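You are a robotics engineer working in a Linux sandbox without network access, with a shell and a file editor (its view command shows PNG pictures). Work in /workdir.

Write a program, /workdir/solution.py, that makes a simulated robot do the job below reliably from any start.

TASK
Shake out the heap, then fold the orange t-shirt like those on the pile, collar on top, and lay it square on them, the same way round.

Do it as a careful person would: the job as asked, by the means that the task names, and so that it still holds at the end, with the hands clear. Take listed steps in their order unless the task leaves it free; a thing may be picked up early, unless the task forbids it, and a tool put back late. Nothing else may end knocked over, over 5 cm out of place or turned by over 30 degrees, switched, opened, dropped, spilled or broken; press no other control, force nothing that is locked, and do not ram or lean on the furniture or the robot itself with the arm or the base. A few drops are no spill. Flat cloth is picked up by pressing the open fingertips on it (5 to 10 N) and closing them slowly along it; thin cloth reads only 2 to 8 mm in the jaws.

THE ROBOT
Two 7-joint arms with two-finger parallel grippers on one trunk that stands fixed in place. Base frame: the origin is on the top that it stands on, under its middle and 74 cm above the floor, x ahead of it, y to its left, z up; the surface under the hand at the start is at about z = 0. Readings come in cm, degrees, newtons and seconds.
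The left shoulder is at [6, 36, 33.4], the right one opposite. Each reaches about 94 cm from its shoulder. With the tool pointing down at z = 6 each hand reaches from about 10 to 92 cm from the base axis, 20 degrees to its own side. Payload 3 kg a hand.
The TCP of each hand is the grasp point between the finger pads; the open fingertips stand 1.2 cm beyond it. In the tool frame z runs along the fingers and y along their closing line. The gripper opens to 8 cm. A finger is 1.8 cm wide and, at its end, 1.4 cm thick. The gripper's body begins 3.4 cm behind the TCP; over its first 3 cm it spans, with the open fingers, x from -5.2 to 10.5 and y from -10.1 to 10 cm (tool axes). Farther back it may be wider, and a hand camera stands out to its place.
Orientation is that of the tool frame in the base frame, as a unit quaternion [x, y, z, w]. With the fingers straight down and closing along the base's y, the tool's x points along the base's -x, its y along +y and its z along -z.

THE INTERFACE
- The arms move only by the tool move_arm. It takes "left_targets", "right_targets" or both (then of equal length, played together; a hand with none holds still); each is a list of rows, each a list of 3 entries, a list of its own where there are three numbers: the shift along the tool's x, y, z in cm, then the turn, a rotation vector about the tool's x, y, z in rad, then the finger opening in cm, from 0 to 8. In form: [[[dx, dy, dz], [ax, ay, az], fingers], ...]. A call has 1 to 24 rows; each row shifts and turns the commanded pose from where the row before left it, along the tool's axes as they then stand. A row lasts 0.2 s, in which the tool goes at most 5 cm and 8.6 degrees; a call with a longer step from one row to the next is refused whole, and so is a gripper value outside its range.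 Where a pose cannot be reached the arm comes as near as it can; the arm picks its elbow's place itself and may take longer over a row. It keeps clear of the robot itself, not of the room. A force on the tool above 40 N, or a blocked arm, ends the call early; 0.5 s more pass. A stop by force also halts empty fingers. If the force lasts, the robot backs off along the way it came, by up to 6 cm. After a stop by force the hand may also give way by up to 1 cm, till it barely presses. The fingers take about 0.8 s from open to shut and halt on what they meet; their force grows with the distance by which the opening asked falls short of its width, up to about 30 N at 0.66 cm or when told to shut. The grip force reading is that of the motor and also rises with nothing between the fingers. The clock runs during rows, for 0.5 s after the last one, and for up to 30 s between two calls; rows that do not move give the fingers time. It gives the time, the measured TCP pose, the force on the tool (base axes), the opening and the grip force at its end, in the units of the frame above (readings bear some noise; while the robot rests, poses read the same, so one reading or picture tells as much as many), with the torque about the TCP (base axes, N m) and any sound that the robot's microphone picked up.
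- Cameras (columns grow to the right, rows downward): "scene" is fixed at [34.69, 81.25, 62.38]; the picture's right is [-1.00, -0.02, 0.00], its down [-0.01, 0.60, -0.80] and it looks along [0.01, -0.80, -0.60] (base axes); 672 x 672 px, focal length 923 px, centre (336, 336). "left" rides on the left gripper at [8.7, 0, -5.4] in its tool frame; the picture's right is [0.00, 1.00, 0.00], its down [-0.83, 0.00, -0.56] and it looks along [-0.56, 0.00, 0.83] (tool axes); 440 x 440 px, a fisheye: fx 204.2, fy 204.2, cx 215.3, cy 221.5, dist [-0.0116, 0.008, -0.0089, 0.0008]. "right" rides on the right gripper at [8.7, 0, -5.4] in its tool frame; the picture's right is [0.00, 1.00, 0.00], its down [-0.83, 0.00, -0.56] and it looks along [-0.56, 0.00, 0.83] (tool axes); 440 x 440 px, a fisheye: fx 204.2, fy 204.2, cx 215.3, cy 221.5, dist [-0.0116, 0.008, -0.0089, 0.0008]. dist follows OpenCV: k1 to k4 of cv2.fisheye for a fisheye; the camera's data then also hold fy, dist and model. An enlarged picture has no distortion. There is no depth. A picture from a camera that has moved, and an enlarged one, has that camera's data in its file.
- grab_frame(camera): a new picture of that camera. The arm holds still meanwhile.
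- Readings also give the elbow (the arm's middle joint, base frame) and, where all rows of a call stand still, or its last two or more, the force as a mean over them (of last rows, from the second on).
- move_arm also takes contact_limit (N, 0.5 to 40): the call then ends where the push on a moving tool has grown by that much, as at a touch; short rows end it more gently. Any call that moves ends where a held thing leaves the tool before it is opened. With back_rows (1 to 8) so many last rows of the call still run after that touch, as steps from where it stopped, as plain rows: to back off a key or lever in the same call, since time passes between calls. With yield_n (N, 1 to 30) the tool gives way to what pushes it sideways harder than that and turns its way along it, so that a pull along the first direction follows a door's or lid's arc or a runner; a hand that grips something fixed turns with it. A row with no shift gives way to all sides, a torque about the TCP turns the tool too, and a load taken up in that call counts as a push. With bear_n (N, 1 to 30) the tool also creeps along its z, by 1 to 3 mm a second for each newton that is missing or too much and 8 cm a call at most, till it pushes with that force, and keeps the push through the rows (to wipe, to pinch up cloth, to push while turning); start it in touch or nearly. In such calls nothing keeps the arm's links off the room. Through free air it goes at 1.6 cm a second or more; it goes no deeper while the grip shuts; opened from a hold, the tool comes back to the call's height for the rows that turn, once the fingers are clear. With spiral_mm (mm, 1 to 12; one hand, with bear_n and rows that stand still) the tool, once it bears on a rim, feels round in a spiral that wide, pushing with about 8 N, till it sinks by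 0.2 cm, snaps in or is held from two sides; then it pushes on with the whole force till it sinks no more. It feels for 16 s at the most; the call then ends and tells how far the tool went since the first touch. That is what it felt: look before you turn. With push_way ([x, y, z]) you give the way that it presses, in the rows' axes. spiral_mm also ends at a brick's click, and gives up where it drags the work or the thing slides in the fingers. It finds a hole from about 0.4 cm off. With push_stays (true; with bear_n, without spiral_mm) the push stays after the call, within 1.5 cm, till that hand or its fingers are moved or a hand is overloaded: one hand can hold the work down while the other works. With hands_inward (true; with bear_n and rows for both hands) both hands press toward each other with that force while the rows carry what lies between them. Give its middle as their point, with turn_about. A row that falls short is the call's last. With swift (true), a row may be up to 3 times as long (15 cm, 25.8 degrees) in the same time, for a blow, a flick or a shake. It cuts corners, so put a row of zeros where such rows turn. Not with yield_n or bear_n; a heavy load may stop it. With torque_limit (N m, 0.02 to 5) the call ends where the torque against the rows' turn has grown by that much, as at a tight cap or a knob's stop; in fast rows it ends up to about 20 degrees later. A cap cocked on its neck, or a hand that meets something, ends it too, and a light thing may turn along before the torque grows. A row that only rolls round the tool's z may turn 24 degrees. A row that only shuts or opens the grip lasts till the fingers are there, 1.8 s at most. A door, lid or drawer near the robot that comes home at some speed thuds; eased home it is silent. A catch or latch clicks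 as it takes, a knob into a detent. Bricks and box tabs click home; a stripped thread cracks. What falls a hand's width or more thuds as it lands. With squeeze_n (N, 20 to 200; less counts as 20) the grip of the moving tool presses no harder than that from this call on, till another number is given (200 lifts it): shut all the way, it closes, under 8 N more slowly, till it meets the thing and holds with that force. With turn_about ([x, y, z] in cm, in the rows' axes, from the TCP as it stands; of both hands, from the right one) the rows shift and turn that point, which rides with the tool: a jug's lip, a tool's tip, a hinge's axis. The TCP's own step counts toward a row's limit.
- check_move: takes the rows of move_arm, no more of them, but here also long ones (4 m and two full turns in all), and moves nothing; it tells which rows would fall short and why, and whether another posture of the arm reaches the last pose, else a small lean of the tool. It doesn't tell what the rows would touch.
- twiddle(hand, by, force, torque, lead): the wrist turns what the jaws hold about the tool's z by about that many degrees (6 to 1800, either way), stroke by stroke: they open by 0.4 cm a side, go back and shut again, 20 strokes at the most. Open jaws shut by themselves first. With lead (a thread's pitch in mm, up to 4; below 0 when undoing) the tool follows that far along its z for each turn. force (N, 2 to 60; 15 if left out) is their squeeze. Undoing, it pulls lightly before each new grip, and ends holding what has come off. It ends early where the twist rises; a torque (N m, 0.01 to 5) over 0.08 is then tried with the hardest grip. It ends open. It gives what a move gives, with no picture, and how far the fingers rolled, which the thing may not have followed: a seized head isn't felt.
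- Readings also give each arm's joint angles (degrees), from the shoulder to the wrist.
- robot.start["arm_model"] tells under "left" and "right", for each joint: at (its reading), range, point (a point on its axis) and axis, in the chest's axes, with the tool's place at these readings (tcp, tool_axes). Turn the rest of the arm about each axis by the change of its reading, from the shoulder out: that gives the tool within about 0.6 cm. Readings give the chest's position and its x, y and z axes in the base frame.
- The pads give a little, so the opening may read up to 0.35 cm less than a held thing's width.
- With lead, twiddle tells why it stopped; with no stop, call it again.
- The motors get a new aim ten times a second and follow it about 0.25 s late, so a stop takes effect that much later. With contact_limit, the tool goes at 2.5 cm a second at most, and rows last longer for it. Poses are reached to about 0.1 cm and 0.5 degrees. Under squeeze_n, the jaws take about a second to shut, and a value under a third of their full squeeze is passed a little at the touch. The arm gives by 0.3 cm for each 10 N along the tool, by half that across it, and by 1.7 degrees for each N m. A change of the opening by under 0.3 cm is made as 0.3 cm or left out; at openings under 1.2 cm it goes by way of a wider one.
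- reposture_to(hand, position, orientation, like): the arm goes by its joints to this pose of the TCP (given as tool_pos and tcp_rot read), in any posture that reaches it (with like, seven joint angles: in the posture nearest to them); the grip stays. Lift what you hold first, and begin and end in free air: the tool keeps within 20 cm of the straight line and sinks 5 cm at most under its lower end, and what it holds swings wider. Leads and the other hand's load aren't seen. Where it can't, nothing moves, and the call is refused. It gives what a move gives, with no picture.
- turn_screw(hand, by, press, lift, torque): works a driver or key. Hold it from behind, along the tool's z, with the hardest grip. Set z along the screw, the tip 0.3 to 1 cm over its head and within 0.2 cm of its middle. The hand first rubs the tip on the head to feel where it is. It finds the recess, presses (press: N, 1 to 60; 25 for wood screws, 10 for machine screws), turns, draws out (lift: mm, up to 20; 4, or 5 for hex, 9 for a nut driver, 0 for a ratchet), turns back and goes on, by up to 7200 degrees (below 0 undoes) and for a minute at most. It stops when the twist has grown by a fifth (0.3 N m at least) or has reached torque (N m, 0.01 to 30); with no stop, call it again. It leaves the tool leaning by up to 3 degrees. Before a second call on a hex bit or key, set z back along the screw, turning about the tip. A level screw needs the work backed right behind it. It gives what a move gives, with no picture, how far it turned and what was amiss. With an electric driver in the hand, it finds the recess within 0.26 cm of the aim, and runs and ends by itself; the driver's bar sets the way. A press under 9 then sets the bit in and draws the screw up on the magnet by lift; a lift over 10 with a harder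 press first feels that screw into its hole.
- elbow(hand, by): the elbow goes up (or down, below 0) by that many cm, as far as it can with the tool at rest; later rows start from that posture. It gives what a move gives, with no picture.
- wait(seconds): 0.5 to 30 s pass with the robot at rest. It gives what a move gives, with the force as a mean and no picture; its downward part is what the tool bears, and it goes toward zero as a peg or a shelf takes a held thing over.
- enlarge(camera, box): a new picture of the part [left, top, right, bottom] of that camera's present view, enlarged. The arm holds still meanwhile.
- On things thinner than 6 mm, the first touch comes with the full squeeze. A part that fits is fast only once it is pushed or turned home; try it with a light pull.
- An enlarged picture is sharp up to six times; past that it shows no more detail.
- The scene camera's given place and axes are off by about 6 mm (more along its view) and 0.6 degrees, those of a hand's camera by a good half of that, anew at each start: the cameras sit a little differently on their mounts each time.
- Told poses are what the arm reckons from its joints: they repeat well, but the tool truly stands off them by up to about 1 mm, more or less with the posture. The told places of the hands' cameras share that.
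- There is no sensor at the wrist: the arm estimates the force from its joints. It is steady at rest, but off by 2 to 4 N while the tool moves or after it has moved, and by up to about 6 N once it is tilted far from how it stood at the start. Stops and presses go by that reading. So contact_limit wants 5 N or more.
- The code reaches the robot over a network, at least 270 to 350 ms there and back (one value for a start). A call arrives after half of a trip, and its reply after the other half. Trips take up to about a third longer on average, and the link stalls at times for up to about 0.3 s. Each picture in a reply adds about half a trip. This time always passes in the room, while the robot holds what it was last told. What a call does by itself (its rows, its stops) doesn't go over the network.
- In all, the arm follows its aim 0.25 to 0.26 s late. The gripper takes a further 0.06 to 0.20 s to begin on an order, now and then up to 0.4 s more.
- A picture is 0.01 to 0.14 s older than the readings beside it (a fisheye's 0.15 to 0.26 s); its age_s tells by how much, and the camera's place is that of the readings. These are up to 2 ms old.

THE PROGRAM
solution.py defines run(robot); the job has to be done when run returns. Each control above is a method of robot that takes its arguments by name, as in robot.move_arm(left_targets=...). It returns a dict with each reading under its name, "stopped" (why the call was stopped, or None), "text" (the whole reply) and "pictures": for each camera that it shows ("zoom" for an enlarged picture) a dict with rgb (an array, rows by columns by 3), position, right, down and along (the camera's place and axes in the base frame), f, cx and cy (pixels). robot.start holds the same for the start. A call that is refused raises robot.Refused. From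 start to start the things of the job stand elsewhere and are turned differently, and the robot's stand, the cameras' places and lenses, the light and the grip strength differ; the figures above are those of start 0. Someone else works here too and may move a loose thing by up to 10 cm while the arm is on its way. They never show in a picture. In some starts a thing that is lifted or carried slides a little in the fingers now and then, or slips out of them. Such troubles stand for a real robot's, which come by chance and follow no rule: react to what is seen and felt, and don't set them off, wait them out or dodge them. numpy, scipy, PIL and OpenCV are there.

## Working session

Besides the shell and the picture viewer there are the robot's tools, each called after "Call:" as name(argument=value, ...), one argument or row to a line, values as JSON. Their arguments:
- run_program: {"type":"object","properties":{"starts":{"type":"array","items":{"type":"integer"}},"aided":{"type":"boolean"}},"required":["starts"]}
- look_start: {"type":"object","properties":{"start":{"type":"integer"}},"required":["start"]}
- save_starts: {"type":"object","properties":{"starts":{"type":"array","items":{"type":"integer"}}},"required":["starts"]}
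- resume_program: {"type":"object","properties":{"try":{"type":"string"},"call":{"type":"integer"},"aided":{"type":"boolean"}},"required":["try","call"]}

Start 0 reads:
time_s: 0.0
left_tool_pos: [32.27, 42.58, 30.36]
left_tcp_rot: [0.001, 1.0, 0.0, 0.0]
left_contact_force: [0.0, 0.0, 0.0]
left_moment: [0.0, 0.0, 0.0]
left_finger_gap: 7.99
left_gripper_force: 0.0
left_joint angles: [9.6, -56.6, -23.0, 165.9, -20.4, 69.7, 3.8]
left_elbow: [-15.29, 42.88, 57.11]
right_tool_pos: [52.18, 8.54, 29.98]
right_tcp_rot: [0.001, 1.0, 0.0, 0.0]
right_contact_force: [0.0, 0.0, 0.0]
right_moment: [0.0, 0.0, 0.0]
right_finger_gap: 7.99
right_gripper_force: 0.0
right_joint angles: [-2.0, 27.5, 54.1, 98.7, -24.1, 66.3, 59.1]
right_elbow: [25.1, -30.01, 59.18]
chest position: [-0.02, -0.0, 33.4]
chest axes: [[1.0, -0.0004, 0.0], [0.0004, 1.0, 0.0], [0.0, 0.0, 1.0]]
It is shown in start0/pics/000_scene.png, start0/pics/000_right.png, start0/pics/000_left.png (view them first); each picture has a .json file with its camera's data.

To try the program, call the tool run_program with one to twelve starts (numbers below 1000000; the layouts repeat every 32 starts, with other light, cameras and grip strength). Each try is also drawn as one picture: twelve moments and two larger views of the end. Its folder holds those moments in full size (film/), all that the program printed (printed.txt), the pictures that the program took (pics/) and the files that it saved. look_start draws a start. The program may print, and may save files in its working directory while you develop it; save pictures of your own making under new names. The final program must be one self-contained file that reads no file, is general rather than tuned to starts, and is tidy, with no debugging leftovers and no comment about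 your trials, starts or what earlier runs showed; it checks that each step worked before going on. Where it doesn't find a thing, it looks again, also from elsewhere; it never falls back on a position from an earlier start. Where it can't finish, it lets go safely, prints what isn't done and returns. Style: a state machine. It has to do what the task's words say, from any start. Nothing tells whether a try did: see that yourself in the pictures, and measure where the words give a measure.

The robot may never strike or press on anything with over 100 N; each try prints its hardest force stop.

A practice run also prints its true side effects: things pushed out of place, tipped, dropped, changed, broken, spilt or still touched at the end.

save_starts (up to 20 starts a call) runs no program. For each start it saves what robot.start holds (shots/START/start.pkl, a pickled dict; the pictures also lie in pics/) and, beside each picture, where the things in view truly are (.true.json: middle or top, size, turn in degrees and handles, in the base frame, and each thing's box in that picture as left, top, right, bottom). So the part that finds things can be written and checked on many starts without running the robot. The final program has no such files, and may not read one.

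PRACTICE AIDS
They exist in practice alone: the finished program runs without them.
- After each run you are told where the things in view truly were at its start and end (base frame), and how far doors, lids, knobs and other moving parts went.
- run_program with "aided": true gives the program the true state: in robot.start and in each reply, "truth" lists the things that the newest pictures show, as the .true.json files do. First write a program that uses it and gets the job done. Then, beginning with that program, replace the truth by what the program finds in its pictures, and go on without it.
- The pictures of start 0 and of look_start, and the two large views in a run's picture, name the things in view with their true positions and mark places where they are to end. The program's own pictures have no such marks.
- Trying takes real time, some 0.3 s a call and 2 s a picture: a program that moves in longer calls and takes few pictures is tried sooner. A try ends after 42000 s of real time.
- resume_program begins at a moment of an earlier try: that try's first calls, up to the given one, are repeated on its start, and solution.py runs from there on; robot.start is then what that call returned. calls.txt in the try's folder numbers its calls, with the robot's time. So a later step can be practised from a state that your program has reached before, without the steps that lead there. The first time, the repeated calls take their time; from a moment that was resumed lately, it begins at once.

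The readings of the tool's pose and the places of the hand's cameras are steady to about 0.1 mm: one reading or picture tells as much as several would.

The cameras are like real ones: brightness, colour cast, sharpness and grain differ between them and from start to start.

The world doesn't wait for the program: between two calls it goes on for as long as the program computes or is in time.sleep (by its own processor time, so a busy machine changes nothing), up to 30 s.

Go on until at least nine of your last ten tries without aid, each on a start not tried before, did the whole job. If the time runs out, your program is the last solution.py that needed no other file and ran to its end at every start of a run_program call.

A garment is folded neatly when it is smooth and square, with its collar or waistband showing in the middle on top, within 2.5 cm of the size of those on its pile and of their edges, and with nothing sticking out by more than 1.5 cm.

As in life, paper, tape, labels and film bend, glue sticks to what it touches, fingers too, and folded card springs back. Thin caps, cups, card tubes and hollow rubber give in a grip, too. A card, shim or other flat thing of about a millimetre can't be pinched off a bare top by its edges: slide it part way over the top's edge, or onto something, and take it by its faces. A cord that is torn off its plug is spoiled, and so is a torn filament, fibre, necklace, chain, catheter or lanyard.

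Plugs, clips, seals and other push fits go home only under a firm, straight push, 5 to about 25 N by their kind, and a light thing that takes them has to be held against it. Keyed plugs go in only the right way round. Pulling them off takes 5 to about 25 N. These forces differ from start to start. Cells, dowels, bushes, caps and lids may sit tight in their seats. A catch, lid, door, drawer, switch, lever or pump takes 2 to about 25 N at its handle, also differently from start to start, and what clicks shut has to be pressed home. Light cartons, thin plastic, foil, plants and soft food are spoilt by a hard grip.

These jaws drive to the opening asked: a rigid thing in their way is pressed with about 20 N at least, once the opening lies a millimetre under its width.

```bash
cd /workdir; ls -laR . | head -60; cat start0/pics/*.json; nproc; free -g; python3 -V; pip list 2>/dev/null
```

```text
.:
total 16
drwxr-xr-x  4 agent agent 4096 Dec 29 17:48 .
drwxr-xr-x 22 root  root  4096 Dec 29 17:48 ..
drwxr-xr-x  2 agent agent 4096 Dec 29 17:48 pics
drwxr-xr-x  3 agent agent 4096 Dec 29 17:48 start0

./pics:
total 8
drwxr-xr-x 2 agent agent 4096 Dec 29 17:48 .
drwxr-xr-x 4 agent agent 4096 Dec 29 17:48 ..

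./start0:
total 12
drwxr-xr-x 3 agent agent 4096 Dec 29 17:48 .
drwxr-xr-x 4 agent agent 4096 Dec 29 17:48 ..
drwxr-xr-x 2 agent agent 4096 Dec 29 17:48 pics

./start0/pics:
total 1028
drwxr-xr-x 2 agent agent   4096 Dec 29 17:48 .
drwxr-xr-x 3 agent agent   4096 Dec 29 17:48 ..
-rw-r--r-- 1 agent agent    267 Jan  1  1970 000_left.json
-rw-r--r-- 1 agent agent 245327 Jan  1  1970 000_left.png
-rw-r--r-- 1 agent agent    268 Jan  1  1970 000_right.json
-rw-r--r-- 1 agent agent 202840 Jan  1  1970 000_right.png
-rw-r--r-- 1 agent agent    196 Jan  1  1970 000_scene.json
-rw-r--r-- 1 agent agent 580469 Jan  1  1970 000_scene.png
{"position": [23.62, 42.62, 35.67], "right": [0.0009, 1.0, 0.0002], "down": [0.8264, -0.0009, 0.563], "along": [0.563, -0.0003, -0.8264], "f": 204.2, "cx": 215.3, "cy": 221.5, "fy": 204.2, "dist": [-0.0116, 0.008, -0.0089, 0.0008], "model": "fisheye", "age_s": 0.231}{"position": [43.57, 8.57, 35.38], "right": [0.001, 1.0, -0.0007], "down": [0.8268, -0.0004, 0.5625], "along": [0.5625, -0.0012, -0.8268], "f": 204.2, "cx": 215.3, "cy": 221.5, "fy": 204.2, "dist": [-0.0116, 0.008, -0.0089, 0.0008], "model": "fisheye", "age_s": 0.206}{"position": [34.69, 81.25, 62.38], "right": [-0.9999, -0.0168, 0.0], "down": [-0.0101, 0.6013, -0.7989], "along": [0.0134, -0.7988, -0.6014], "f": 923.2, "cx": 336.0, "cy": 336.0, "age_s": 0.057}2
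               total        used        free      shared  buff/cache   available
Mem:               3           0           3           0           0           3
Swap:              0           0           0
Python 3.13.15
```

View /workdir/start0/pics/000_scene.png

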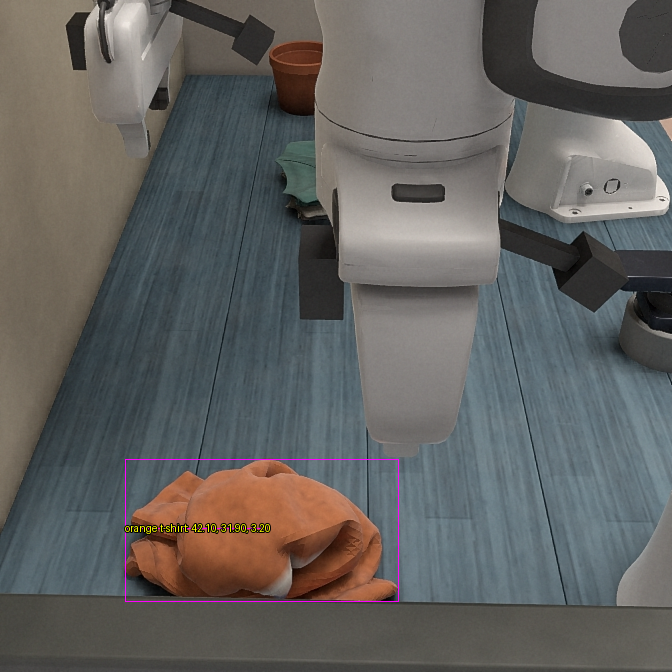

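View /workdir/start0/pics/000_right.png

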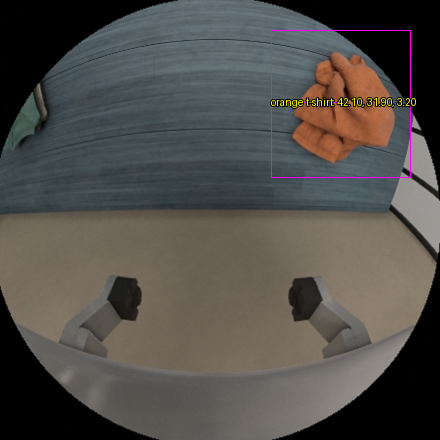

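View /workdir/start0/pics/000_left.png

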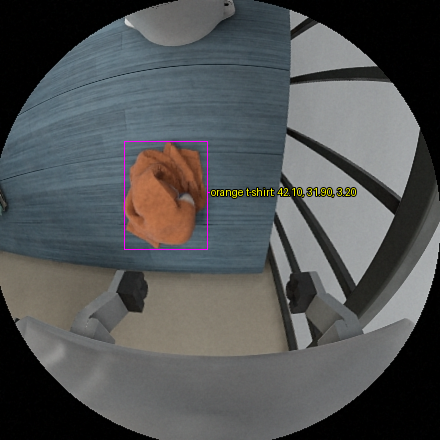

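Call:
save_starts(
  starts=[0,1,2,3,4,5,6,7,8,9,10,11,12,13,14,15],
)

```text
shots/0: start.pkl, pics/000_scene.true.json, pics/000_right.true.json, pics/000_left.true.json
shots/1: start.pkl, pics/000_scene.true.json, pics/000_right.true.json, pics/000_left.true.json
shots/2: start.pkl, pics/000_scene.true.json, pics/000_right.true.json, pics/000_left.true.json
shots/3: start.pkl, pics/000_scene.true.json, pics/000_right.true.json, pics/000_left.true.json
shots/4: start.pkl, pics/000_scene.true.json, pics/000_right.true.json, pics/000_left.true.json
shots/5: start.pkl, pics/000_scene.true.json, pics/000_right.true.json, pics/000_left.true.json
shots/6: start.pkl, pics/000_scene.true.json, pics/000_right.true.json, pics/000_left.true.json
shots/7: start.pkl, pics/000_scene.true.json, pics/000_right.true.json, pics/000_left.true.json
shots/8: start.pkl, pics/000_scene.true.json, pics/000_right.true.json, pics/000_left.true.json
shots/9: start.pkl, pics/000_scene.true.json, pics/000_right.true.json, pics/000_left.true.json
shots/10: start.pkl, pics/000_scene.true.json, pics/000_right.true.json, pics/000_left.true.json
shots/11: start.pkl, pics/000_scene.true.json, pics/000_right.true.json, pics/000_left.true.json
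shots/12: start.pkl, pics/000_scene.true.json, pics/000_right.true.json, pics/000_left.true.json
shots/13: start.pkl, pics/000_scene.true.json, pics/000_right.true.json, pics/000_left.true.json
shots/14: start.pkl, pics/000_scene.true.json, pics/000_right.true.json, pics/000_left.true.json
shots/15: start.pkl, pics/000_scene.true.json, pics/000_right.true.json, pics/000_left.true.json
```

Call:
look_start(
  start=1,
)

```text
time_s: 0.0
left_tool_pos: [39.82, 48.62, 37.21]
left_tcp_rot: [0.0, 1.0, 0.0, 0.0]
left_contact_force: [0.0, 0.0, 0.0]
left_moment: [0.0, 0.0, 0.0]
left_finger_gap: 8.0
left_gripper_force: 0.2
left_joint angles: [-19.0, -35.3, -1.3, 146.2, -0.8, 69.1, -19.7]
left_elbow: [-4.99, 32.41, 64.01]
right_tool_pos: [48.46, 1.29, 36.59]
right_tcp_rot: [0.0, 1.0, 0.001, 0.0]
right_contact_force: [0.0, 0.0, 0.0]
right_moment: [0.0, 0.0, 0.0]
right_finger_gap: 8.0
right_gripper_force: 0.0
right_joint angles: [36.9, 1.6, 4.5, 111.4, -0.1, 66.9, 41.4]
right_elbow: [12.91, -30.01, 64.79]
chest position: [-0.01, 0.01, 33.41]
chest axes: [[1.0, 0.0, 0.0], [0.0, 1.0, 0.0], [0.0, 0.0, 1.0]]
pictures: runs/002_start1/pics/000_scene.png, runs/002_start1/pics/000_right.png, runs/002_start1/pics/000_left.png
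```

```bash
cd /workdir; ls shots/0 shots/0/pics; cat shots/0/pics/*.true.json; echo; cat shots/1/pics/*.true.json; python3 -c "
import pickle
d=pickle.load(open('shots/0/start.pkl','rb'))
for k,v in d.items():
    if k=='pictures':
        for c,p in v.items(): print(c,{a:(b if a!='rgb' else b.shape) for a,b in p.items()})
    else: print(k,':',v)
"; python3 -c "import cv2,scipy,numpy,PIL;print(cv2.__version__,scipy.__version__,numpy.__version__,PIL.__version__)"; python3 -c "import matplotlib"; python3 -c "import mujoco"; which gcc g++ cc clang
```

```text
shots/0:
pics
start.pkl

shots/0/pics:
000_left.json
000_left.png
000_left.true.json
000_right.json
000_right.png
000_right.true.json
000_scene.json
000_scene.png
000_scene.true.json
{"time_s": 0.0, "things": [{"name": "orange t-shirt", "centre": [42.1, 31.9, 3.2], "corners": [[49.5, 21.8, 1.2], [53.2, 32.6, 0.6], [32.5, 39.1, 0.7], [32.0, 29.3, 1.1]], "top_z": 10.6, "own_corners": [[34.2, 28.2, 0.2], [40.9, 31.9, 0.1], [49.0, 23.3, 0.1], [34.6, 37.5, 0.1]], "lies_open": 0.21, "neck": [51.4, 31.3, 0.2], "box": [124, 141, 207, 249]}]}{"time_s": 0.0, "things": [{"name": "orange t-shirt", "centre": [42.1, 31.9, 3.2], "corners": [[49.5, 21.8, 1.2], [53.2, 32.6, 0.6], [32.5, 39.1, 0.7], [32.0, 29.3, 1.1]], "top_z": 10.6, "own_corners": [[34.2, 28.2, 0.2], [40.9, 31.9, 0.1], [49.0, 23.3, 0.1], [34.6, 37.5, 0.1]], "lies_open": 0.21, "neck": [51.4, 31.3, 0.2], "box": [271, 30, 410, 177]}]}{"time_s": 0.0, "things": [{"name": "orange t-shirt", "centre": [42.1, 31.9, 3.2], "corners": [[49.5, 21.8, 1.2], [53.2, 32.6, 0.6], [32.5, 39.1, 0.7], [32.0, 29.3, 1.1]], "top_z": 10.6, "own_corners": [[34.2, 28.2, 0.2], [40.9, 31.9, 0.1], [49.0, 23.3, 0.1], [34.6, 37.5, 0.1]], "lies_open": 0.21, "neck": [51.4, 31.3, 0.2], "box": [125, 459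, 398, 601]}]}
{"time_s": 0.0, "things": [{"name": "orange t-shirt", "centre": [42.3, 29.1, 3.2], "corners": [[47.3, 17.6, 1.2], [53.2, 27.4, 0.6], [34.5, 38.2, 0.7], [31.9, 28.7, 1.1]], "top_z": 10.6, "own_corners": [[33.7, 27.2, 0.2], [41.1, 29.4, 0.1], [47.2, 19.3, 0.1], [36.2, 36.2, 0.1]], "lies_open": 0.21, "neck": [51.2, 26.5, 0.2], "box": [88, 103, 169, 203]}]}{"time_s": 0.0, "things": [{"name": "orange t-shirt", "centre": [42.3, 29.1, 3.2], "corners": [[47.3, 17.6, 1.2], [53.2, 27.4, 0.6], [34.5, 38.2, 0.7], [31.9, 28.7, 1.1]], "top_z": 10.6, "own_corners": [[33.7, 27.2, 0.2], [41.1, 29.4, 0.1], [47.2, 19.3, 0.1], [36.2, 36.2, 0.1]], "lies_open": 0.21, "neck": [51.2, 26.5, 0.2], "box": [280, 63, 390, 177]}]}{"time_s": 0.0, "things": [{"name": "orange t-shirt", "centre": [42.3, 29.1, 3.2], "corners": [[47.3, 17.6, 1.2], [53.2, 27.4, 0.6], [34.5, 38.2, 0.7], [31.9, 28.7, 1.1]], "top_z": 10.6, "own_corners": [[33.7, 27.2, 0.2], [41.1, 29.4, 0.1], [47.2, 19.3, 0.1], [36.2, 36.2, 0.1]], "lies_open": 0.21, "neck": [51.2, 26.5, 0.2], "box": [242, 421, 474, 598]}]}stopped : None
text : time_s: 0.0
left_tool_pos: [32.27, 42.58, 30.36]
left_tcp_rot: [0.001, 1.0, 0.0, 0.0]
left_contact_force: [0.0, 0.0, 0.0]
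left_moment: [0.0, 0.0, 0.0]
left_finger_gap: 7.99
left_gripper_force: 0.0
left_joint angles: [9.6, -56.6, -23.0, 165.9, -20.4, 69.7, 3.8]
left_elbow: [-15.29, 42.88, 57.11]
right_tool_pos: [52.18, 8.54, 29.98]
right_tcp_rot: [0.001, 1.0, 0.0, 0.0]
right_contact_force: [0.0, 0.0, 0.0]
right_moment: [0.0, 0.0, 0.0]
right_finger_gap: 7.99
right_gripper_force: 0.0
right_joint angles: [-2.0, 27.5, 54.1, 98.7, -24.1, 66.3, 59.1]
right_elbow: [25.1, -30.01, 59.18]
chest position: [-0.02, -0.0, 33.4]
chest axes: [[1.0, -0.0004, 0.0], [0.0004, 1.0, 0.0], [0.0, 0.0, 1.0]]
time_s : 0.0
left_tool_pos : [32.27, 42.58, 30.36]
left_tcp_rot : [0.001, 1.0, 0.0, 0.0]
left_contact_force : [0.0, 0.0, 0.0]
left_moment : [0.0, 0.0, 0.0]
left_finger_gap : 7.99
left_gripper_force : 0.0
left_joint angles : [9.6, -56.6, -23.0, 165.9, -20.4, 69.7, 3.8]
left_elbow : [-15.29, 42.88, 57.11]
right_tool_pos : [52.18, 8.54, 29.98]
right_tcp_rot : [0.001, 1.0, 0.0, 0.0]
right_contact_force : [0.0, 0.0, 0.0]
right_moment : [0.0, 0.0, 0.0]
right_finger_gap : 7.99
right_gripper_force : 0.0
right_joint angles : [-2.0, 27.5, 54.1, 98.7, -24.1, 66.3, 59.1]
right_elbow : [25.1, -30.01, 59.18]
chest position : [-0.02, -0.0, 33.4]
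chest axes : [[1.0, -0.0004, 0.0], [0.0004, 1.0, 0.0], [0.0, 0.0, 1.0]]
scene {'position': array([34.69, 81.25, 62.38]), 'right': array([-0.9999, -0.0168,  0.    ]), 'down': array([-0.0101,  0.6013, -0.7989]), 'along': array([ 0.0134, -0.7988, -0.6014]), 'f': 923.2, 'cx': 336.0, 'cy': 336.0, 'age_s': 0.057, 'rgb': (672, 672, 3)}
right {'position': array([43.57,  8.57, 35.38]), 'right': array([ 1.e-03,  1.e+00, -7.e-04]), 'down': array([ 8.268e-01, -4.000e-04,  5.625e-01]), 'along': array([ 0.5625, -0.0012, -0.8268]), 'f': 204.2, 'cx': 215.3, 'cy': 221.5, 'fy': 204.2, 'dist': array([-0.0116,  0.008 , -0.0089,  0.0008]), 'model': 'fisheye', 'age_s': 0.206, 'rgb': (440, 440, 3)}
left {'position': array([23.62, 42.62, 35.67]), 'right': array([9.e-04, 1.e+00, 2.e-04]), 'down': array([ 0.8264, -0.0009,  0.563 ]), 'along': array([ 5.630e-01, -3.000e-04, -8.264e-01]), 'f': 204.2, 'cx': 215.3, 'cy': 221.5, 'fy': 204.2, 'dist': array([-0.0116,  0.008 , -0.0089,  0.0008]), 'model': 'fisheye', 'age_s': 0.231, 'rgb': (440, 440, 3)}
arm_model : {'left': {'at': [9.64, -56.63, -22.99, 165.94, -20.4, 69.69, 3.81], 'range': [[-164.0, 164.0], [-99.0, 99.0], [-164.0, 164.0], [6.0, 174.0], [-164.0, 164.0], [-33.0, 179.0], [-209.0, 119.0]], 'point': [[6.0, 36.0, 0.0], [6.0, 36.0, 0.0], [-20.02, 40.42, 17.39], [-15.36, 42.9, 23.73], [23.45, 43.17, 17.67], [23.45, 43.17, 17.67], [32.23, 42.59, 6.97]], 'axis': [[0.0, 0.0, -1.0], [0.1675, 0.9859, 0.0], [0.8233, -0.1399, -0.5501], [-0.0576, 0.9436, -0.3261], [-0.9358, 0.0628, 0.3468], [0.0672, 0.9977, 0.0008], [-0.0004, -0.0008, 1.0]], 'slides': [False, False, False, False, False, False, False], 'tcp': [32.23, 42.6, -3.03], 'tool_axes': [[-1.0, 0.0008, -0.0004], [0.0008, 1.0, 0.0008], [0.0004, 0.0008, -1.0]]}, 'right': {'at': [-1.99, 27.52, 54.13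, 98.66, -24.13, 66.35, 59.06], 'range': [[-164.0, 164.0], [-99.0, 99.0], [-164.0, 164.0], [6.0, 174.0], [-164.0, 164.0], [-33.0, 179.0], [-209.0, 119.0]], 'point': [[6.0, -36.0, 0.0], [6.0, -36.0, 0.0], [20.59, -36.51, 28.03], [25.11, -29.97, 25.79], [47.67, 1.03, 17.28], [47.67, 1.03, 17.28], [52.2, 8.57, 6.58]], 'axis': [[0.0, 0.0, 1.0], [0.0347, 0.9994, 0.0], [0.4618, -0.016, 0.8868], [-0.6979, 0.6106, 0.3744], [0.4717, 0.7852, -0.4012], [-0.8572, 0.5149, 0.0], [0.0, -0.0001, -1.0]], 'slides': [False, False, False, False, False, False, False], 'tcp': [52.2, 8.57, -3.42], 'tool_axes': [[-1.0, 0.001, 0.0], [0.001, 1.0, -0.0001], [0.0, -0.0001, -1.0]]}}
4.12.0 1.16.1 2.3.5 12.3.0Traceback (most recent call last):
  File "<string>", line 1, in <module>
    import matplotlib
ModuleNotFoundError: No module named 'matplotlib'
which: no gcc in (/usr/local/sbin:/usr/local/bin:/usr/sbin:/usr/bin:/sbin:/bin)
which: no g++ in (/usr/local/sbin:/usr/local/bin:/usr/sbin:/usr/bin:/sbin:/bin)
which: no cc in (/usr/local/sbin:/usr/local/bin:/usr/sbin:/usr/bin:/sbin:/bin)
which: no clang in (/usr/local/sbin:/usr/local/bin:/usr/sbin:/usr/bin:/sbin:/bin)
```

Call:
save_starts(
  starts=[16,17,18,19,20,21,22,23,24,25,26,27,28,29,30,31],
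)

```text
shots/16: start.pkl, pics/000_scene.true.json, pics/000_right.true.json, pics/000_left.true.json
shots/17: start.pkl, pics/000_scene.true.json, pics/000_right.true.json, pics/000_left.true.json
shots/18: start.pkl, pics/000_scene.true.json, pics/000_right.true.json, pics/000_left.true.json
shots/19: start.pkl, pics/000_scene.true.json, pics/000_right.true.json, pics/000_left.true.json
shots/20: start.pkl, pics/000_scene.true.json, pics/000_right.true.json, pics/000_left.true.json
shots/21: start.pkl, pics/000_scene.true.json, pics/000_right.true.json, pics/000_left.true.json
shots/22: start.pkl, pics/000_scene.true.json, pics/000_right.true.json, pics/000_left.true.json
shots/23: start.pkl, pics/000_scene.true.json, pics/000_right.true.json, pics/000_left.true.json
shots/24: start.pkl, pics/000_scene.true.json, pics/000_right.true.json, pics/000_left.true.json
shots/25: start.pkl, pics/000_scene.true.json, pics/000_right.true.json, pics/000_left.true.json
shots/26: start.pkl, pics/000_scene.true.json, pics/000_right.true.json, pics/000_left.true.json
shots/27: start.pkl, pics/000_scene.true.json, pics/000_right.true.json, pics/000_left.true.json
shots/28: start.pkl, pics/000_scene.true.json, pics/000_right.true.json, pics/000_left.true.json
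shots/29: start.pkl, pics/000_scene.true.json, pics/000_right.true.json, pics/000_left.true.json
shots/30: start.pkl, pics/000_scene.true.json, pics/000_right.true.json, pics/000_left.true.json
shots/31: start.pkl, pics/000_scene.true.json, pics/000_right.true.json, pics/000_left.true.json
```

```bash
cd /workdir; mkdir -p tools viz; cat > tools/mont.py <<'E'
import pickle,numpy as np,cv2,json,glob
for part in range(2):
    ims=[]
    for s in range(part*16,part*16+16):
        d=pickle.load(open(f'shots/{s}/start.pkl','rb'))
        im=cv2.resize(d['pictures']['scene']['rgb'],(400,400),interpolation=cv2.INTER_AREA).copy()
        cv2.putText(im,str(s),(5,25),0,0.9,(255,255,0),2)
        ims.append(im)
    M=np.vstack([np.hstack(ims[i*4:i*4+4]) for i in range(4)])
    cv2.imwrite(f'viz/m{part}.png',M[...,::-1])
for s in range(32):
    d=pickle.load(open(f'shots/{s}/start.pkl','rb'))
    p=d['pictures']['scene']
    print(s,p['position'],p['along'],p['f'],d['left_tool_pos'],d['right_tool_pos'])
    seen={}
    for f in glob.glob(f'shots/{s}/pics/*.true.json'):
        for t in json.load(open(f))['things']: seen[t['name']]=t
    for t in seen.values():
        t.pop('box');print('    ',t)
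E
python3 tools/mont.py
```

```text
0 [34.69 81.25 62.38] [ 0.0134 -0.7988 -0.6014] 923.2 [32.27, 42.58, 30.36] [52.18, 8.54, 29.98]
     {'name': 'orange t-shirt', 'centre': [42.1, 31.9, 3.2], 'corners': [[49.5, 21.8, 1.2], [53.2, 32.6, 0.6], [32.5, 39.1, 0.7], [32.0, 29.3, 1.1]], 'top_z': 10.6, 'own_corners': [[34.2, 28.2, 0.2], [40.9, 31.9, 0.1], [49.0, 23.3, 0.1], [34.6, 37.5, 0.1]], 'lies_open': 0.21, 'neck': [51.4, 31.3, 0.2]}
1 [ 24.12 -39.84  59.77] [ 0.201   0.8621 -0.4651] 923.2 [39.82, 48.62, 37.21] [48.46, 1.29, 36.59]
     {'name': 'orange t-shirt', 'centre': [42.3, 29.1, 3.2], 'corners': [[47.3, 17.6, 1.2], [53.2, 27.4, 0.6], [34.5, 38.2, 0.7], [31.9, 28.7, 1.1]], 'top_z': 10.6, 'own_corners': [[33.7, 27.2, 0.2], [41.1, 29.4, 0.1], [47.2, 19.3, 0.1], [36.2, 36.2, 0.1]], 'lies_open': 0.21, 'neck': [51.2, 26.5, 0.2]}
2 [ 76.9  100.57  92.09] [-0.4201 -0.6461 -0.6373] 923.2 [34.15, 48.12, 36.75] [53.95, 2.33, 34.92]
     {'name': 'orange t-shirt', 'centre': [39.0, 34.7, 3.2], 'corners': [[39.5, 22.2, 1.2], [48.6, 29.1, 0.6], [35.2, 46.1, 0.7], [29.2, 38.3, 1.1]], 'top_z': 10.6, 'own_corners': [[30.4, 36.1, 0.2], [38.0, 35.4, 0.1], [39.9, 23.8, 0.1], [36.1, 43.6, 0.1]], 'lies_open': 0.21, 'neck': [46.4, 29.1, 0.2]}
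3 [-4.49 65.89 61.03] [ 0.6858 -0.54   -0.4879] 923.2 [42.59, 48.36, 36.29] [55.5, 7.42, 33.96]
     {'name': 'orange t-shirt', 'centre': [50.8, 26.2, 3.2], 'corners': [[58.0, 15.9, 1.2], [61.9, 26.5, 0.6], [41.5, 33.7, 0.7], [40.7, 23.9, 1.1]], 'top_z': 10.6, 'own_corners': [[42.8, 22.7, 0.2], [49.6, 26.2, 0.1], [57.5, 17.4, 0.1], [43.6, 32.1, 0.1]], 'lies_open': 0.21, 'neck': [60.1, 25.3, 0.2]}
4 [ 4.77 86.92 56.92] [ 0.4917 -0.7512 -0.4404] 923.2 [42.02, 55.76, 37.23] [61.28, 7.18, 31.47]
     {'name': 'orange t-shirt', 'centre': [48.4, 32.6, 3.2], 'corners': [[53.2, 21.0, 1.2], [59.3, 30.6, 0.6], [40.8, 41.9, 0.7], [38.0, 32.4, 1.1]], 'top_z': 10.6, 'own_corners': [[39.8, 30.9, 0.2], [47.2, 32.9, 0.1], [53.1, 22.6, 0.1], [42.5, 39.8, 0.1]], 'lies_open': 0.2, 'neck': [57.3, 29.8, 0.2]}
5 [64.69 66.43 74.09] [-0.488  -0.5308 -0.6929] 923.2 [36.04, 45.45, 29.5] [52.93, 8.91, 33.38]
     {'name': 'orange t-shirt', 'centre': [33.2, 31.4, 3.2], 'corners': [[39.7, 20.7, 1.2], [44.3, 31.1, 0.6], [24.3, 39.4, 0.7], [22.9, 29.7, 1.1]], 'top_z': 10.6, 'own_corners': [[25.0, 28.4, 0.2], [32.0, 31.5, 0.1], [39.3, 22.3, 0.1], [26.3, 37.7, 0.1]], 'lies_open': 0.2, 'neck': [42.4, 30.0, 0.2]}
6 [ 87.95  84.67 100.14] [-0.4608 -0.4975 -0.7349] 923.2 [36.33, 44.52, 26.35] [57.93, 3.44, 37.07]
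     {'name': 'orange t-shirt', 'centre': [55.6, 32.2, 3.2], 'corners': [[57.9, 19.9, 1.2], [65.9, 28.0, 0.6], [50.1, 42.9, 0.7], [45.3, 34.2, 1.1]], 'top_z': 10.6, 'own_corners': [[46.8, 32.3, 0.2], [54.5, 32.7, 0.1], [58.1, 21.5, 0.1], [51.3, 40.5, 0.1]], 'lies_open': 0.21, 'neck': [63.7, 27.7, 0.2]}
7 [22.93 75.28 75.96] [ 0.1805 -0.5834 -0.7918] 923.2 [43.99, 50.67, 33.53] [58.8, 4.56, 29.5]
     {'name': 'orange t-shirt', 'centre': [44.9, 46.2, 3.2], 'corners': [[48.4, 34.1, 1.2], [55.5, 43.0, 0.6], [38.3, 56.2, 0.7], [34.5, 47.1, 1.1]], 'top_z': 10.6, 'own_corners': [[36.1, 45.4, 0.2], [43.7, 46.6, 0.1], [48.4, 35.8, 0.1], [39.8, 54.0, 0.1]], 'lies_open': 0.21, 'neck': [53.4, 42.5, 0.2]}
8 [77.8  87.68 99.3 ] [-0.3657 -0.5748 -0.7321] 923.2 [32.83, 47.22, 30.35] [48.09, 6.36, 36.37]
     {'name': 'orange t-shirt', 'centre': [42.3, 37.8, 3.2], 'corners': [[47.4, 26.4, 1.2], [53.3, 36.2, 0.6], [34.4, 46.8, 0.7], [31.9, 37.3, 1.1]], 'top_z': 10.6, 'own_corners': [[33.8, 35.8, 0.2], [41.1, 38.0, 0.1], [47.3, 28.0, 0.1], [36.1, 44.9, 0.1]], 'lies_open': 0.21, 'neck': [51.2, 35.3, 0.2]}
9 [68.62 79.25 58.66] [-0.6041 -0.6288 -0.4896] 923.2 [34.31, 51.11, 33.76] [48.42, 3.0, 26.32]
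     {'name': 'orange t-shirt', 'centre': [30.5, 31.9, 3.2], 'corners': [[38.7, 22.4, 1.2], [41.5, 33.4, 0.6], [20.4, 38.4, 0.7], [20.6, 28.5, 1.1]], 'top_z': 10.6, 'own_corners': [[22.9, 27.6, 0.2], [29.3, 31.8, 0.1], [38.0, 23.9, 0.1], [22.6, 37.0, 0.1]], 'lies_open': 0.21, 'neck': [39.8, 32.0, 0.2]}
10 [-2.48 54.5  76.21] [ 0.4504 -0.3501 -0.8213] 901.1 [31.76, 46.99, 37.26] [47.95, 7.36, 31.04]
     {'name': 'orange t-shirt', 'centre': [31.2, 38.5, 3.2], 'corners': [[37.3, 27.5, 1.2], [42.2, 37.8, 0.6], [22.6, 46.9, 0.7], [20.8, 37.2, 1.1]], 'top_z': 10.6, 'own_corners': [[22.8, 35.8, 0.2], [29.9, 38.6, 0.1], [37.0, 29.2, 0.1], [24.5, 45.0, 0.1]], 'lies_open': 0.2, 'neck': [40.3, 36.8, 0.2]}
11 [-21.97  94.89  83.1 ] [ 0.4379 -0.6857 -0.5814] 923.2 [31.21, 43.18, 34.27] [40.67, 5.15, 27.28]
     {'name': 'orange t-shirt', 'centre': [30.1, 30.4, 3.2], 'corners': [[29.8, 17.8, 1.2], [39.3, 24.1, 0.6], [27.0, 42.0, 0.7], [20.6, 34.5, 1.1]], 'top_z': 10.6, 'own_corners': [[21.6, 32.3, 0.2], [29.1, 31.1, 0.1], [30.3, 19.4, 0.1], [27.7, 39.4, 0.1]], 'lies_open': 0.21, 'neck': [37.1, 24.3, 0.2]}
12 [-1.49 65.35 62.98] [ 0.665  -0.5256 -0.5306] 866.8 [43.85, 50.84, 33.44] [53.39, 9.9, 27.31]
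     {'name': 'orange t-shirt', 'centre': [48.2, 23.1, 3.2], 'corners': [[47.8, 10.5, 1.2], [57.3, 16.8, 0.6], [45.2, 34.7, 0.7], [38.7, 27.3, 1.1]], 'top_z': 10.6, 'own_corners': [[39.7, 25.1, 0.2], [47.2, 23.8, 0.1], [48.4, 12.1, 0.1], [45.9, 32.1, 0.1]], 'lies_open': 0.21, 'neck': [55.2, 16.9, 0.2]}
13 [73.07 74.28 69.41] [-0.5659 -0.5612 -0.6039] 923.2 [42.77, 53.6, 37.24] [48.41, 3.2, 36.48]
     {'name': 'orange t-shirt', 'centre': [36.2, 32.4, 3.2], 'corners': [[45.2, 23.6, 1.2], [47.0, 34.9, 0.6], [25.5, 37.9, 0.7], [26.7, 28.1, 1.1]], 'top_z': 10.6, 'own_corners': [[29.0, 27.4, 0.2], [35.0, 32.1, 0.1], [44.4, 25.1, 0.1], [27.9, 36.7, 0.1]], 'lies_open': 0.21, 'neck': [45.4, 33.3, 0.2]}
14 [ 1.51 51.9  73.75] [ 0.5915 -0.3175 -0.7412] 923.2 [43.63, 48.79, 37.24] [63.95, 3.24, 31.5]
     {'name': 'orange t-shirt', 'centre': [52.2, 40.0, 3.2], 'corners': [[57.1, 28.4, 1.2], [63.1, 38.1, 0.6], [44.5, 49.2, 0.7], [41.8, 39.8, 1.1]], 'top_z': 10.6, 'own_corners': [[43.6, 38.2, 0.2], [51.0, 40.2, 0.1], [57.0, 30.1, 0.1], [46.3, 47.2, 0.1]], 'lies_open': 0.21, 'neck': [61.1, 37.3, 0.2]}
15 [31.07 82.03 62.7 ] [ 0.1297 -0.8062 -0.5773] 923.2 [34.49, 46.49, 34.98] [60.5, 2.21, 26.72]
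     {'name': 'orange t-shirt', 'centre': [52.2, 29.9, 3.2], 'corners': [[58.6, 19.0, 1.2], [63.3, 29.4, 0.6], [43.5, 38.1, 0.7], [41.9, 28.4, 1.1]], 'top_z': 10.6, 'own_corners': [[44.0, 27.0, 0.2], [51.0, 30.0, 0.1], [58.2, 20.7, 0.1], [45.4, 36.3, 0.1]], 'lies_open': 0.21, 'neck': [61.4, 28.4, 0.2]}
16 [ 0.54 55.65 71.63] [ 0.6165 -0.3226 -0.7182] 923.2 [46.04, 48.92, 31.55] [55.26, 2.81, 26.51]
     {'name': 'orange t-shirt', 'centre': [40.4, 46.8, 3.2], 'corners': [[42.8, 34.5, 1.2], [50.7, 42.7, 0.6], [34.7, 57.4, 0.7], [30.1, 48.7, 1.1]], 'top_z': 10.6, 'own_corners': [[31.6, 46.8, 0.2], [39.2, 47.3, 0.1], [43.0, 36.2, 0.1], [36.0, 55.1, 0.1]], 'lies_open': 0.21, 'neck': [48.5, 42.4, 0.2]}
     {'name': 'folded teal t-shirt', 'centre': [49.1, -26.2, 3.1], 'size': [18.9, 22.9, 2.1], 'yaw': -105.0, 'tilt': 0, 'foot_top_z': [2.1, 4.2]}
     {'name': 'folded white t-shirt', 'centre': [48.9, -25.8, 1.0], 'size': [18.9, 22.9, 2.1], 'yaw': -108.0, 'tilt': 0, 'foot_top_z': [-0.2, 2.2]}
17 [ 7.27 77.74 70.61] [ 0.4294 -0.6797 -0.5947] 847.2 [44.9, 50.78, 37.24] [55.67, 5.87, 35.78]
     {'name': 'orange t-shirt', 'centre': [37.1, 32.5, 3.2], 'corners': [[45.8, 23.4, 1.2], [48.0, 34.6, 0.6], [26.7, 38.4, 0.7], [27.5, 28.6, 1.1]], 'top_z': 10.6, 'own_corners': [[29.8, 27.8, 0.2], [35.9, 32.3, 0.1], [45.1, 24.9, 0.1], [29.0, 37.1, 0.1]], 'lies_open': 0.21, 'neck': [46.4, 33.1, 0.2]}
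18 [-13.43  67.92  65.58] [ 0.6758 -0.4694 -0.5684] 923.2 [35.46, 49.65, 36.36] [48.48, 0.01, 33.15]
     {'name': 'orange t-shirt', 'centre': [35.4, 44.5, 3.2], 'corners': [[37.1, 32.1, 1.2], [45.5, 39.8, 0.6], [30.5, 55.4, 0.7], [25.3, 47.1, 1.1]], 'top_z': 10.6, 'own_corners': [[26.7, 45.1, 0.2], [34.4, 45.1, 0.1], [37.4, 33.7, 0.1], [31.6, 53.1, 0.1]], 'lies_open': 0.21, 'neck': [43.3, 39.5, 0.2]}
19 [-12.41  61.07  66.47] [ 0.6908 -0.4745 -0.5456] 859.1 [37.94, 49.89, 28.11] [55.65, 6.05, 34.13]
     {'name': 'orange t-shirt', 'centre': [42.6, 32.5, 3.2], 'corners': [[48.4, 21.4, 1.2], [53.6, 31.5, 0.6], [34.2, 41.1, 0.7], [32.2, 31.4, 1.1]], 'top_z': 10.6, 'own_corners': [[34.2, 30.0, 0.2], [41.4, 32.7, 0.1], [48.1, 23.0, 0.1], [36.1, 39.2, 0.1]], 'lies_open': 0.21, 'neck': [51.7, 30.5, 0.2]}
20 [52.44 65.74 82.03] [-0.2587 -0.5527 -0.7922] 923.2 [34.54, 48.26, 37.2] [56.64, 1.93, 27.88]
     {'name': 'orange t-shirt', 'centre': [45.5, 29.4, 3.2], 'corners': [[48.5, 17.3, 1.2], [56.0, 25.9, 0.6], [39.4, 39.7, 0.7], [35.2, 30.8, 1.1]], 'top_z': 10.6, 'own_corners': [[36.8, 29.0, 0.2], [44.4, 29.9, 0.1], [48.7, 18.9, 0.1], [40.7, 37.5, 0.1]], 'lies_open': 0.2, 'neck': [53.9, 25.4, 0.2]}
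21 [-9.06 66.56 56.7 ] [ 0.6306 -0.5673 -0.5297] 923.2 [34.86, 45.27, 34.26] [48.39, 2.91, 30.38]
     {'name': 'orange t-shirt', 'centre': [35.5, 41.3, 3.2], 'corners': [[41.6, 30.4, 1.2], [46.5, 40.6, 0.6], [26.8, 49.6, 0.7], [25.1, 39.9, 1.1]], 'top_z': 10.6, 'own_corners': [[27.2, 38.6, 0.2], [34.2, 41.4, 0.1], [41.3, 32.0, 0.1], [28.7, 47.8, 0.1]], 'lies_open': 0.21, 'neck': [44.6, 39.6, 0.2]}
22 [-7.08 98.46 83.09] [ 0.4724 -0.6704 -0.5722] 923.2 [46.18, 48.85, 37.26] [54.93, 10.87, 30.36]
     {'name': 'orange t-shirt', 'centre': [47.1, 34.4, 3.2], 'corners': [[56.1, 25.6, 1.2], [57.9, 36.8, 0.6], [36.5, 39.9, 0.7], [37.6, 30.1, 1.1]], 'top_z': 10.6, 'own_corners': [[39.9, 29.4, 0.2], [45.9, 34.1, 0.1], [55.3, 27.1, 0.1], [38.8, 38.7, 0.1]], 'lies_open': 0.21, 'neck': [56.3, 35.3, 0.2]}
23 [-1.5  58.74 73.5 ] [ 0.5956 -0.5197 -0.6125] 923.2 [44.85, 52.27, 37.24] [55.57, 6.81, 34.52]
     {'name': 'orange t-shirt', 'centre': [53.4, 24.9, 3.2], 'corners': [[56.6, 12.8, 1.2], [64.0, 21.6, 0.6], [47.0, 35.1, 0.7], [43.0, 26.2, 1.1]], 'top_z': 10.6, 'own_corners': [[44.7, 24.4, 0.2], [52.2, 25.4, 0.1], [56.7, 14.5, 0.1], [48.5, 32.9, 0.1]], 'lies_open': 0.2, 'neck': [61.8, 21.1, 0.2]}
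24 [ 84.11  82.09 101.73] [-0.4239 -0.5021 -0.7538] 923.2 [45.64, 49.31, 34.2] [55.67, 6.52, 29.45]
     {'name': 'orange t-shirt', 'centre': [54.5, 30.2, 3.2], 'corners': [[60.5, 19.2, 1.2], [65.5, 29.4, 0.6], [45.9, 38.6, 0.7], [44.1, 29.0, 1.1]], 'top_z': 10.6, 'own_corners': [[46.1, 27.6, 0.2], [53.2, 30.3, 0.1], [60.2, 20.8, 0.1], [47.8, 36.8, 0.1]], 'lies_open': 0.2, 'neck': [63.6, 28.4, 0.2]}
25 [53.91 65.6  76.9 ] [-0.2887 -0.5533 -0.7814] 923.2 [35.28, 48.88, 35.3] [48.19, 5.52, 26.53]
     {'name': 'orange t-shirt', 'centre': [43.6, 36.1, 3.2], 'corners': [[49.4, 25.0, 1.2], [54.6, 35.1, 0.6], [35.2, 44.7, 0.7], [33.2, 35.0, 1.1]], 'top_z': 10.6, 'own_corners': [[35.2, 33.6, 0.2], [42.4, 36.3, 0.1], [49.1, 26.6, 0.1], [37.1, 42.8, 0.1]], 'lies_open': 0.21, 'neck': [52.7, 34.1, 0.2]}
26 [-4.92 72.23 59.96] [ 0.5789 -0.6342 -0.5126] 865.9 [40.43, 47.44, 37.24] [48.22, 5.62, 26.68]
     {'name': 'orange t-shirt', 'centre': [44.7, 33.3, 3.2], 'corners': [[49.5, 21.7, 1.2], [55.6, 31.3, 0.6], [37.1, 42.5, 0.7], [34.3, 33.1, 1.1]], 'top_z': 10.6, 'own_corners': [[36.1, 31.5, 0.2], [43.5, 33.6, 0.1], [49.4, 23.4, 0.1], [38.8, 40.5, 0.1]], 'lies_open': 0.21, 'neck': [53.6, 30.5, 0.2]}
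27 [59.93 78.12 70.62] [-0.3238 -0.6556 -0.6822] 923.2 [33.23, 49.42, 37.22] [55.24, 9.17, 29.02]
     {'name': 'orange t-shirt', 'centre': [55.8, 32.3, 3.2], 'corners': [[62.0, 21.4, 1.2], [66.9, 31.7, 0.6], [47.2, 40.6, 0.7], [45.5, 30.9, 1.1]], 'top_z': 10.6, 'own_corners': [[47.5, 29.6, 0.2], [54.6, 32.5, 0.1], [61.7, 23.0, 0.1], [49.1, 38.8, 0.1]], 'lies_open': 0.21, 'neck': [65.0, 30.7, 0.2]}
28 [ 0.95 73.21 53.76] [ 0.6168 -0.6462 -0.4495] 906.7 [46.35, 49.48, 27.7] [47.58, 9.61, 27.94]
     {'name': 'orange t-shirt', 'centre': [46.3, 33.6, 3.2], 'corners': [[53.2, 23.1, 1.2], [57.4, 33.7, 0.6], [37.0, 41.2, 0.7], [36.1, 31.5, 1.1]], 'top_z': 10.6, 'own_corners': [[38.2, 30.3, 0.2], [45.0, 33.6, 0.1], [52.8, 24.7, 0.1], [39.1, 39.6, 0.1]], 'lies_open': 0.2, 'neck': [55.5, 32.6, 0.2]}
29 [  7.66 112.61  92.27] [ 0.1905 -0.7537 -0.629 ] 923.2 [41.59, 52.73, 34.87] [40.31, 7.73, 27.13]
     {'name': 'orange t-shirt', 'centre': [28.1, 33.0, 3.2], 'corners': [[30.7, 20.8, 1.2], [38.5, 29.1, 0.6], [22.4, 43.6, 0.7], [17.9, 34.8, 1.1]], 'top_z': 10.6, 'own_corners': [[19.4, 32.9, 0.2], [27.0, 33.5, 0.1], [30.9, 22.4, 0.1], [23.7, 41.3, 0.1]], 'lies_open': 0.21, 'neck': [36.3, 28.7, 0.2]}
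30 [ 5.19 74.71 75.92] [ 0.4961 -0.5106 -0.7022] 923.2 [40.88, 55.11, 27.86] [48.18, 5.68, 29.53]
     {'name': 'orange t-shirt', 'centre': [35.7, 43.6, 3.2], 'corners': [[39.8, 31.7, 1.2], [46.5, 41.0, 0.6], [28.6, 53.3, 0.7], [25.3, 44.0, 1.1]], 'top_z': 10.6, 'own_corners': [[27.0, 42.3, 0.2], [34.5, 43.9, 0.1], [39.8, 33.4, 0.1], [30.2, 51.2, 0.1]], 'lies_open': 0.2, 'neck': [44.4, 40.3, 0.2]}Traceback (most recent call last):
  File "/workdir/tools/mont.py", line 19, in <module>
    t.pop('box');print('    ',t)
    ~~~~~^^^^^^^
KeyError: 'box'
```

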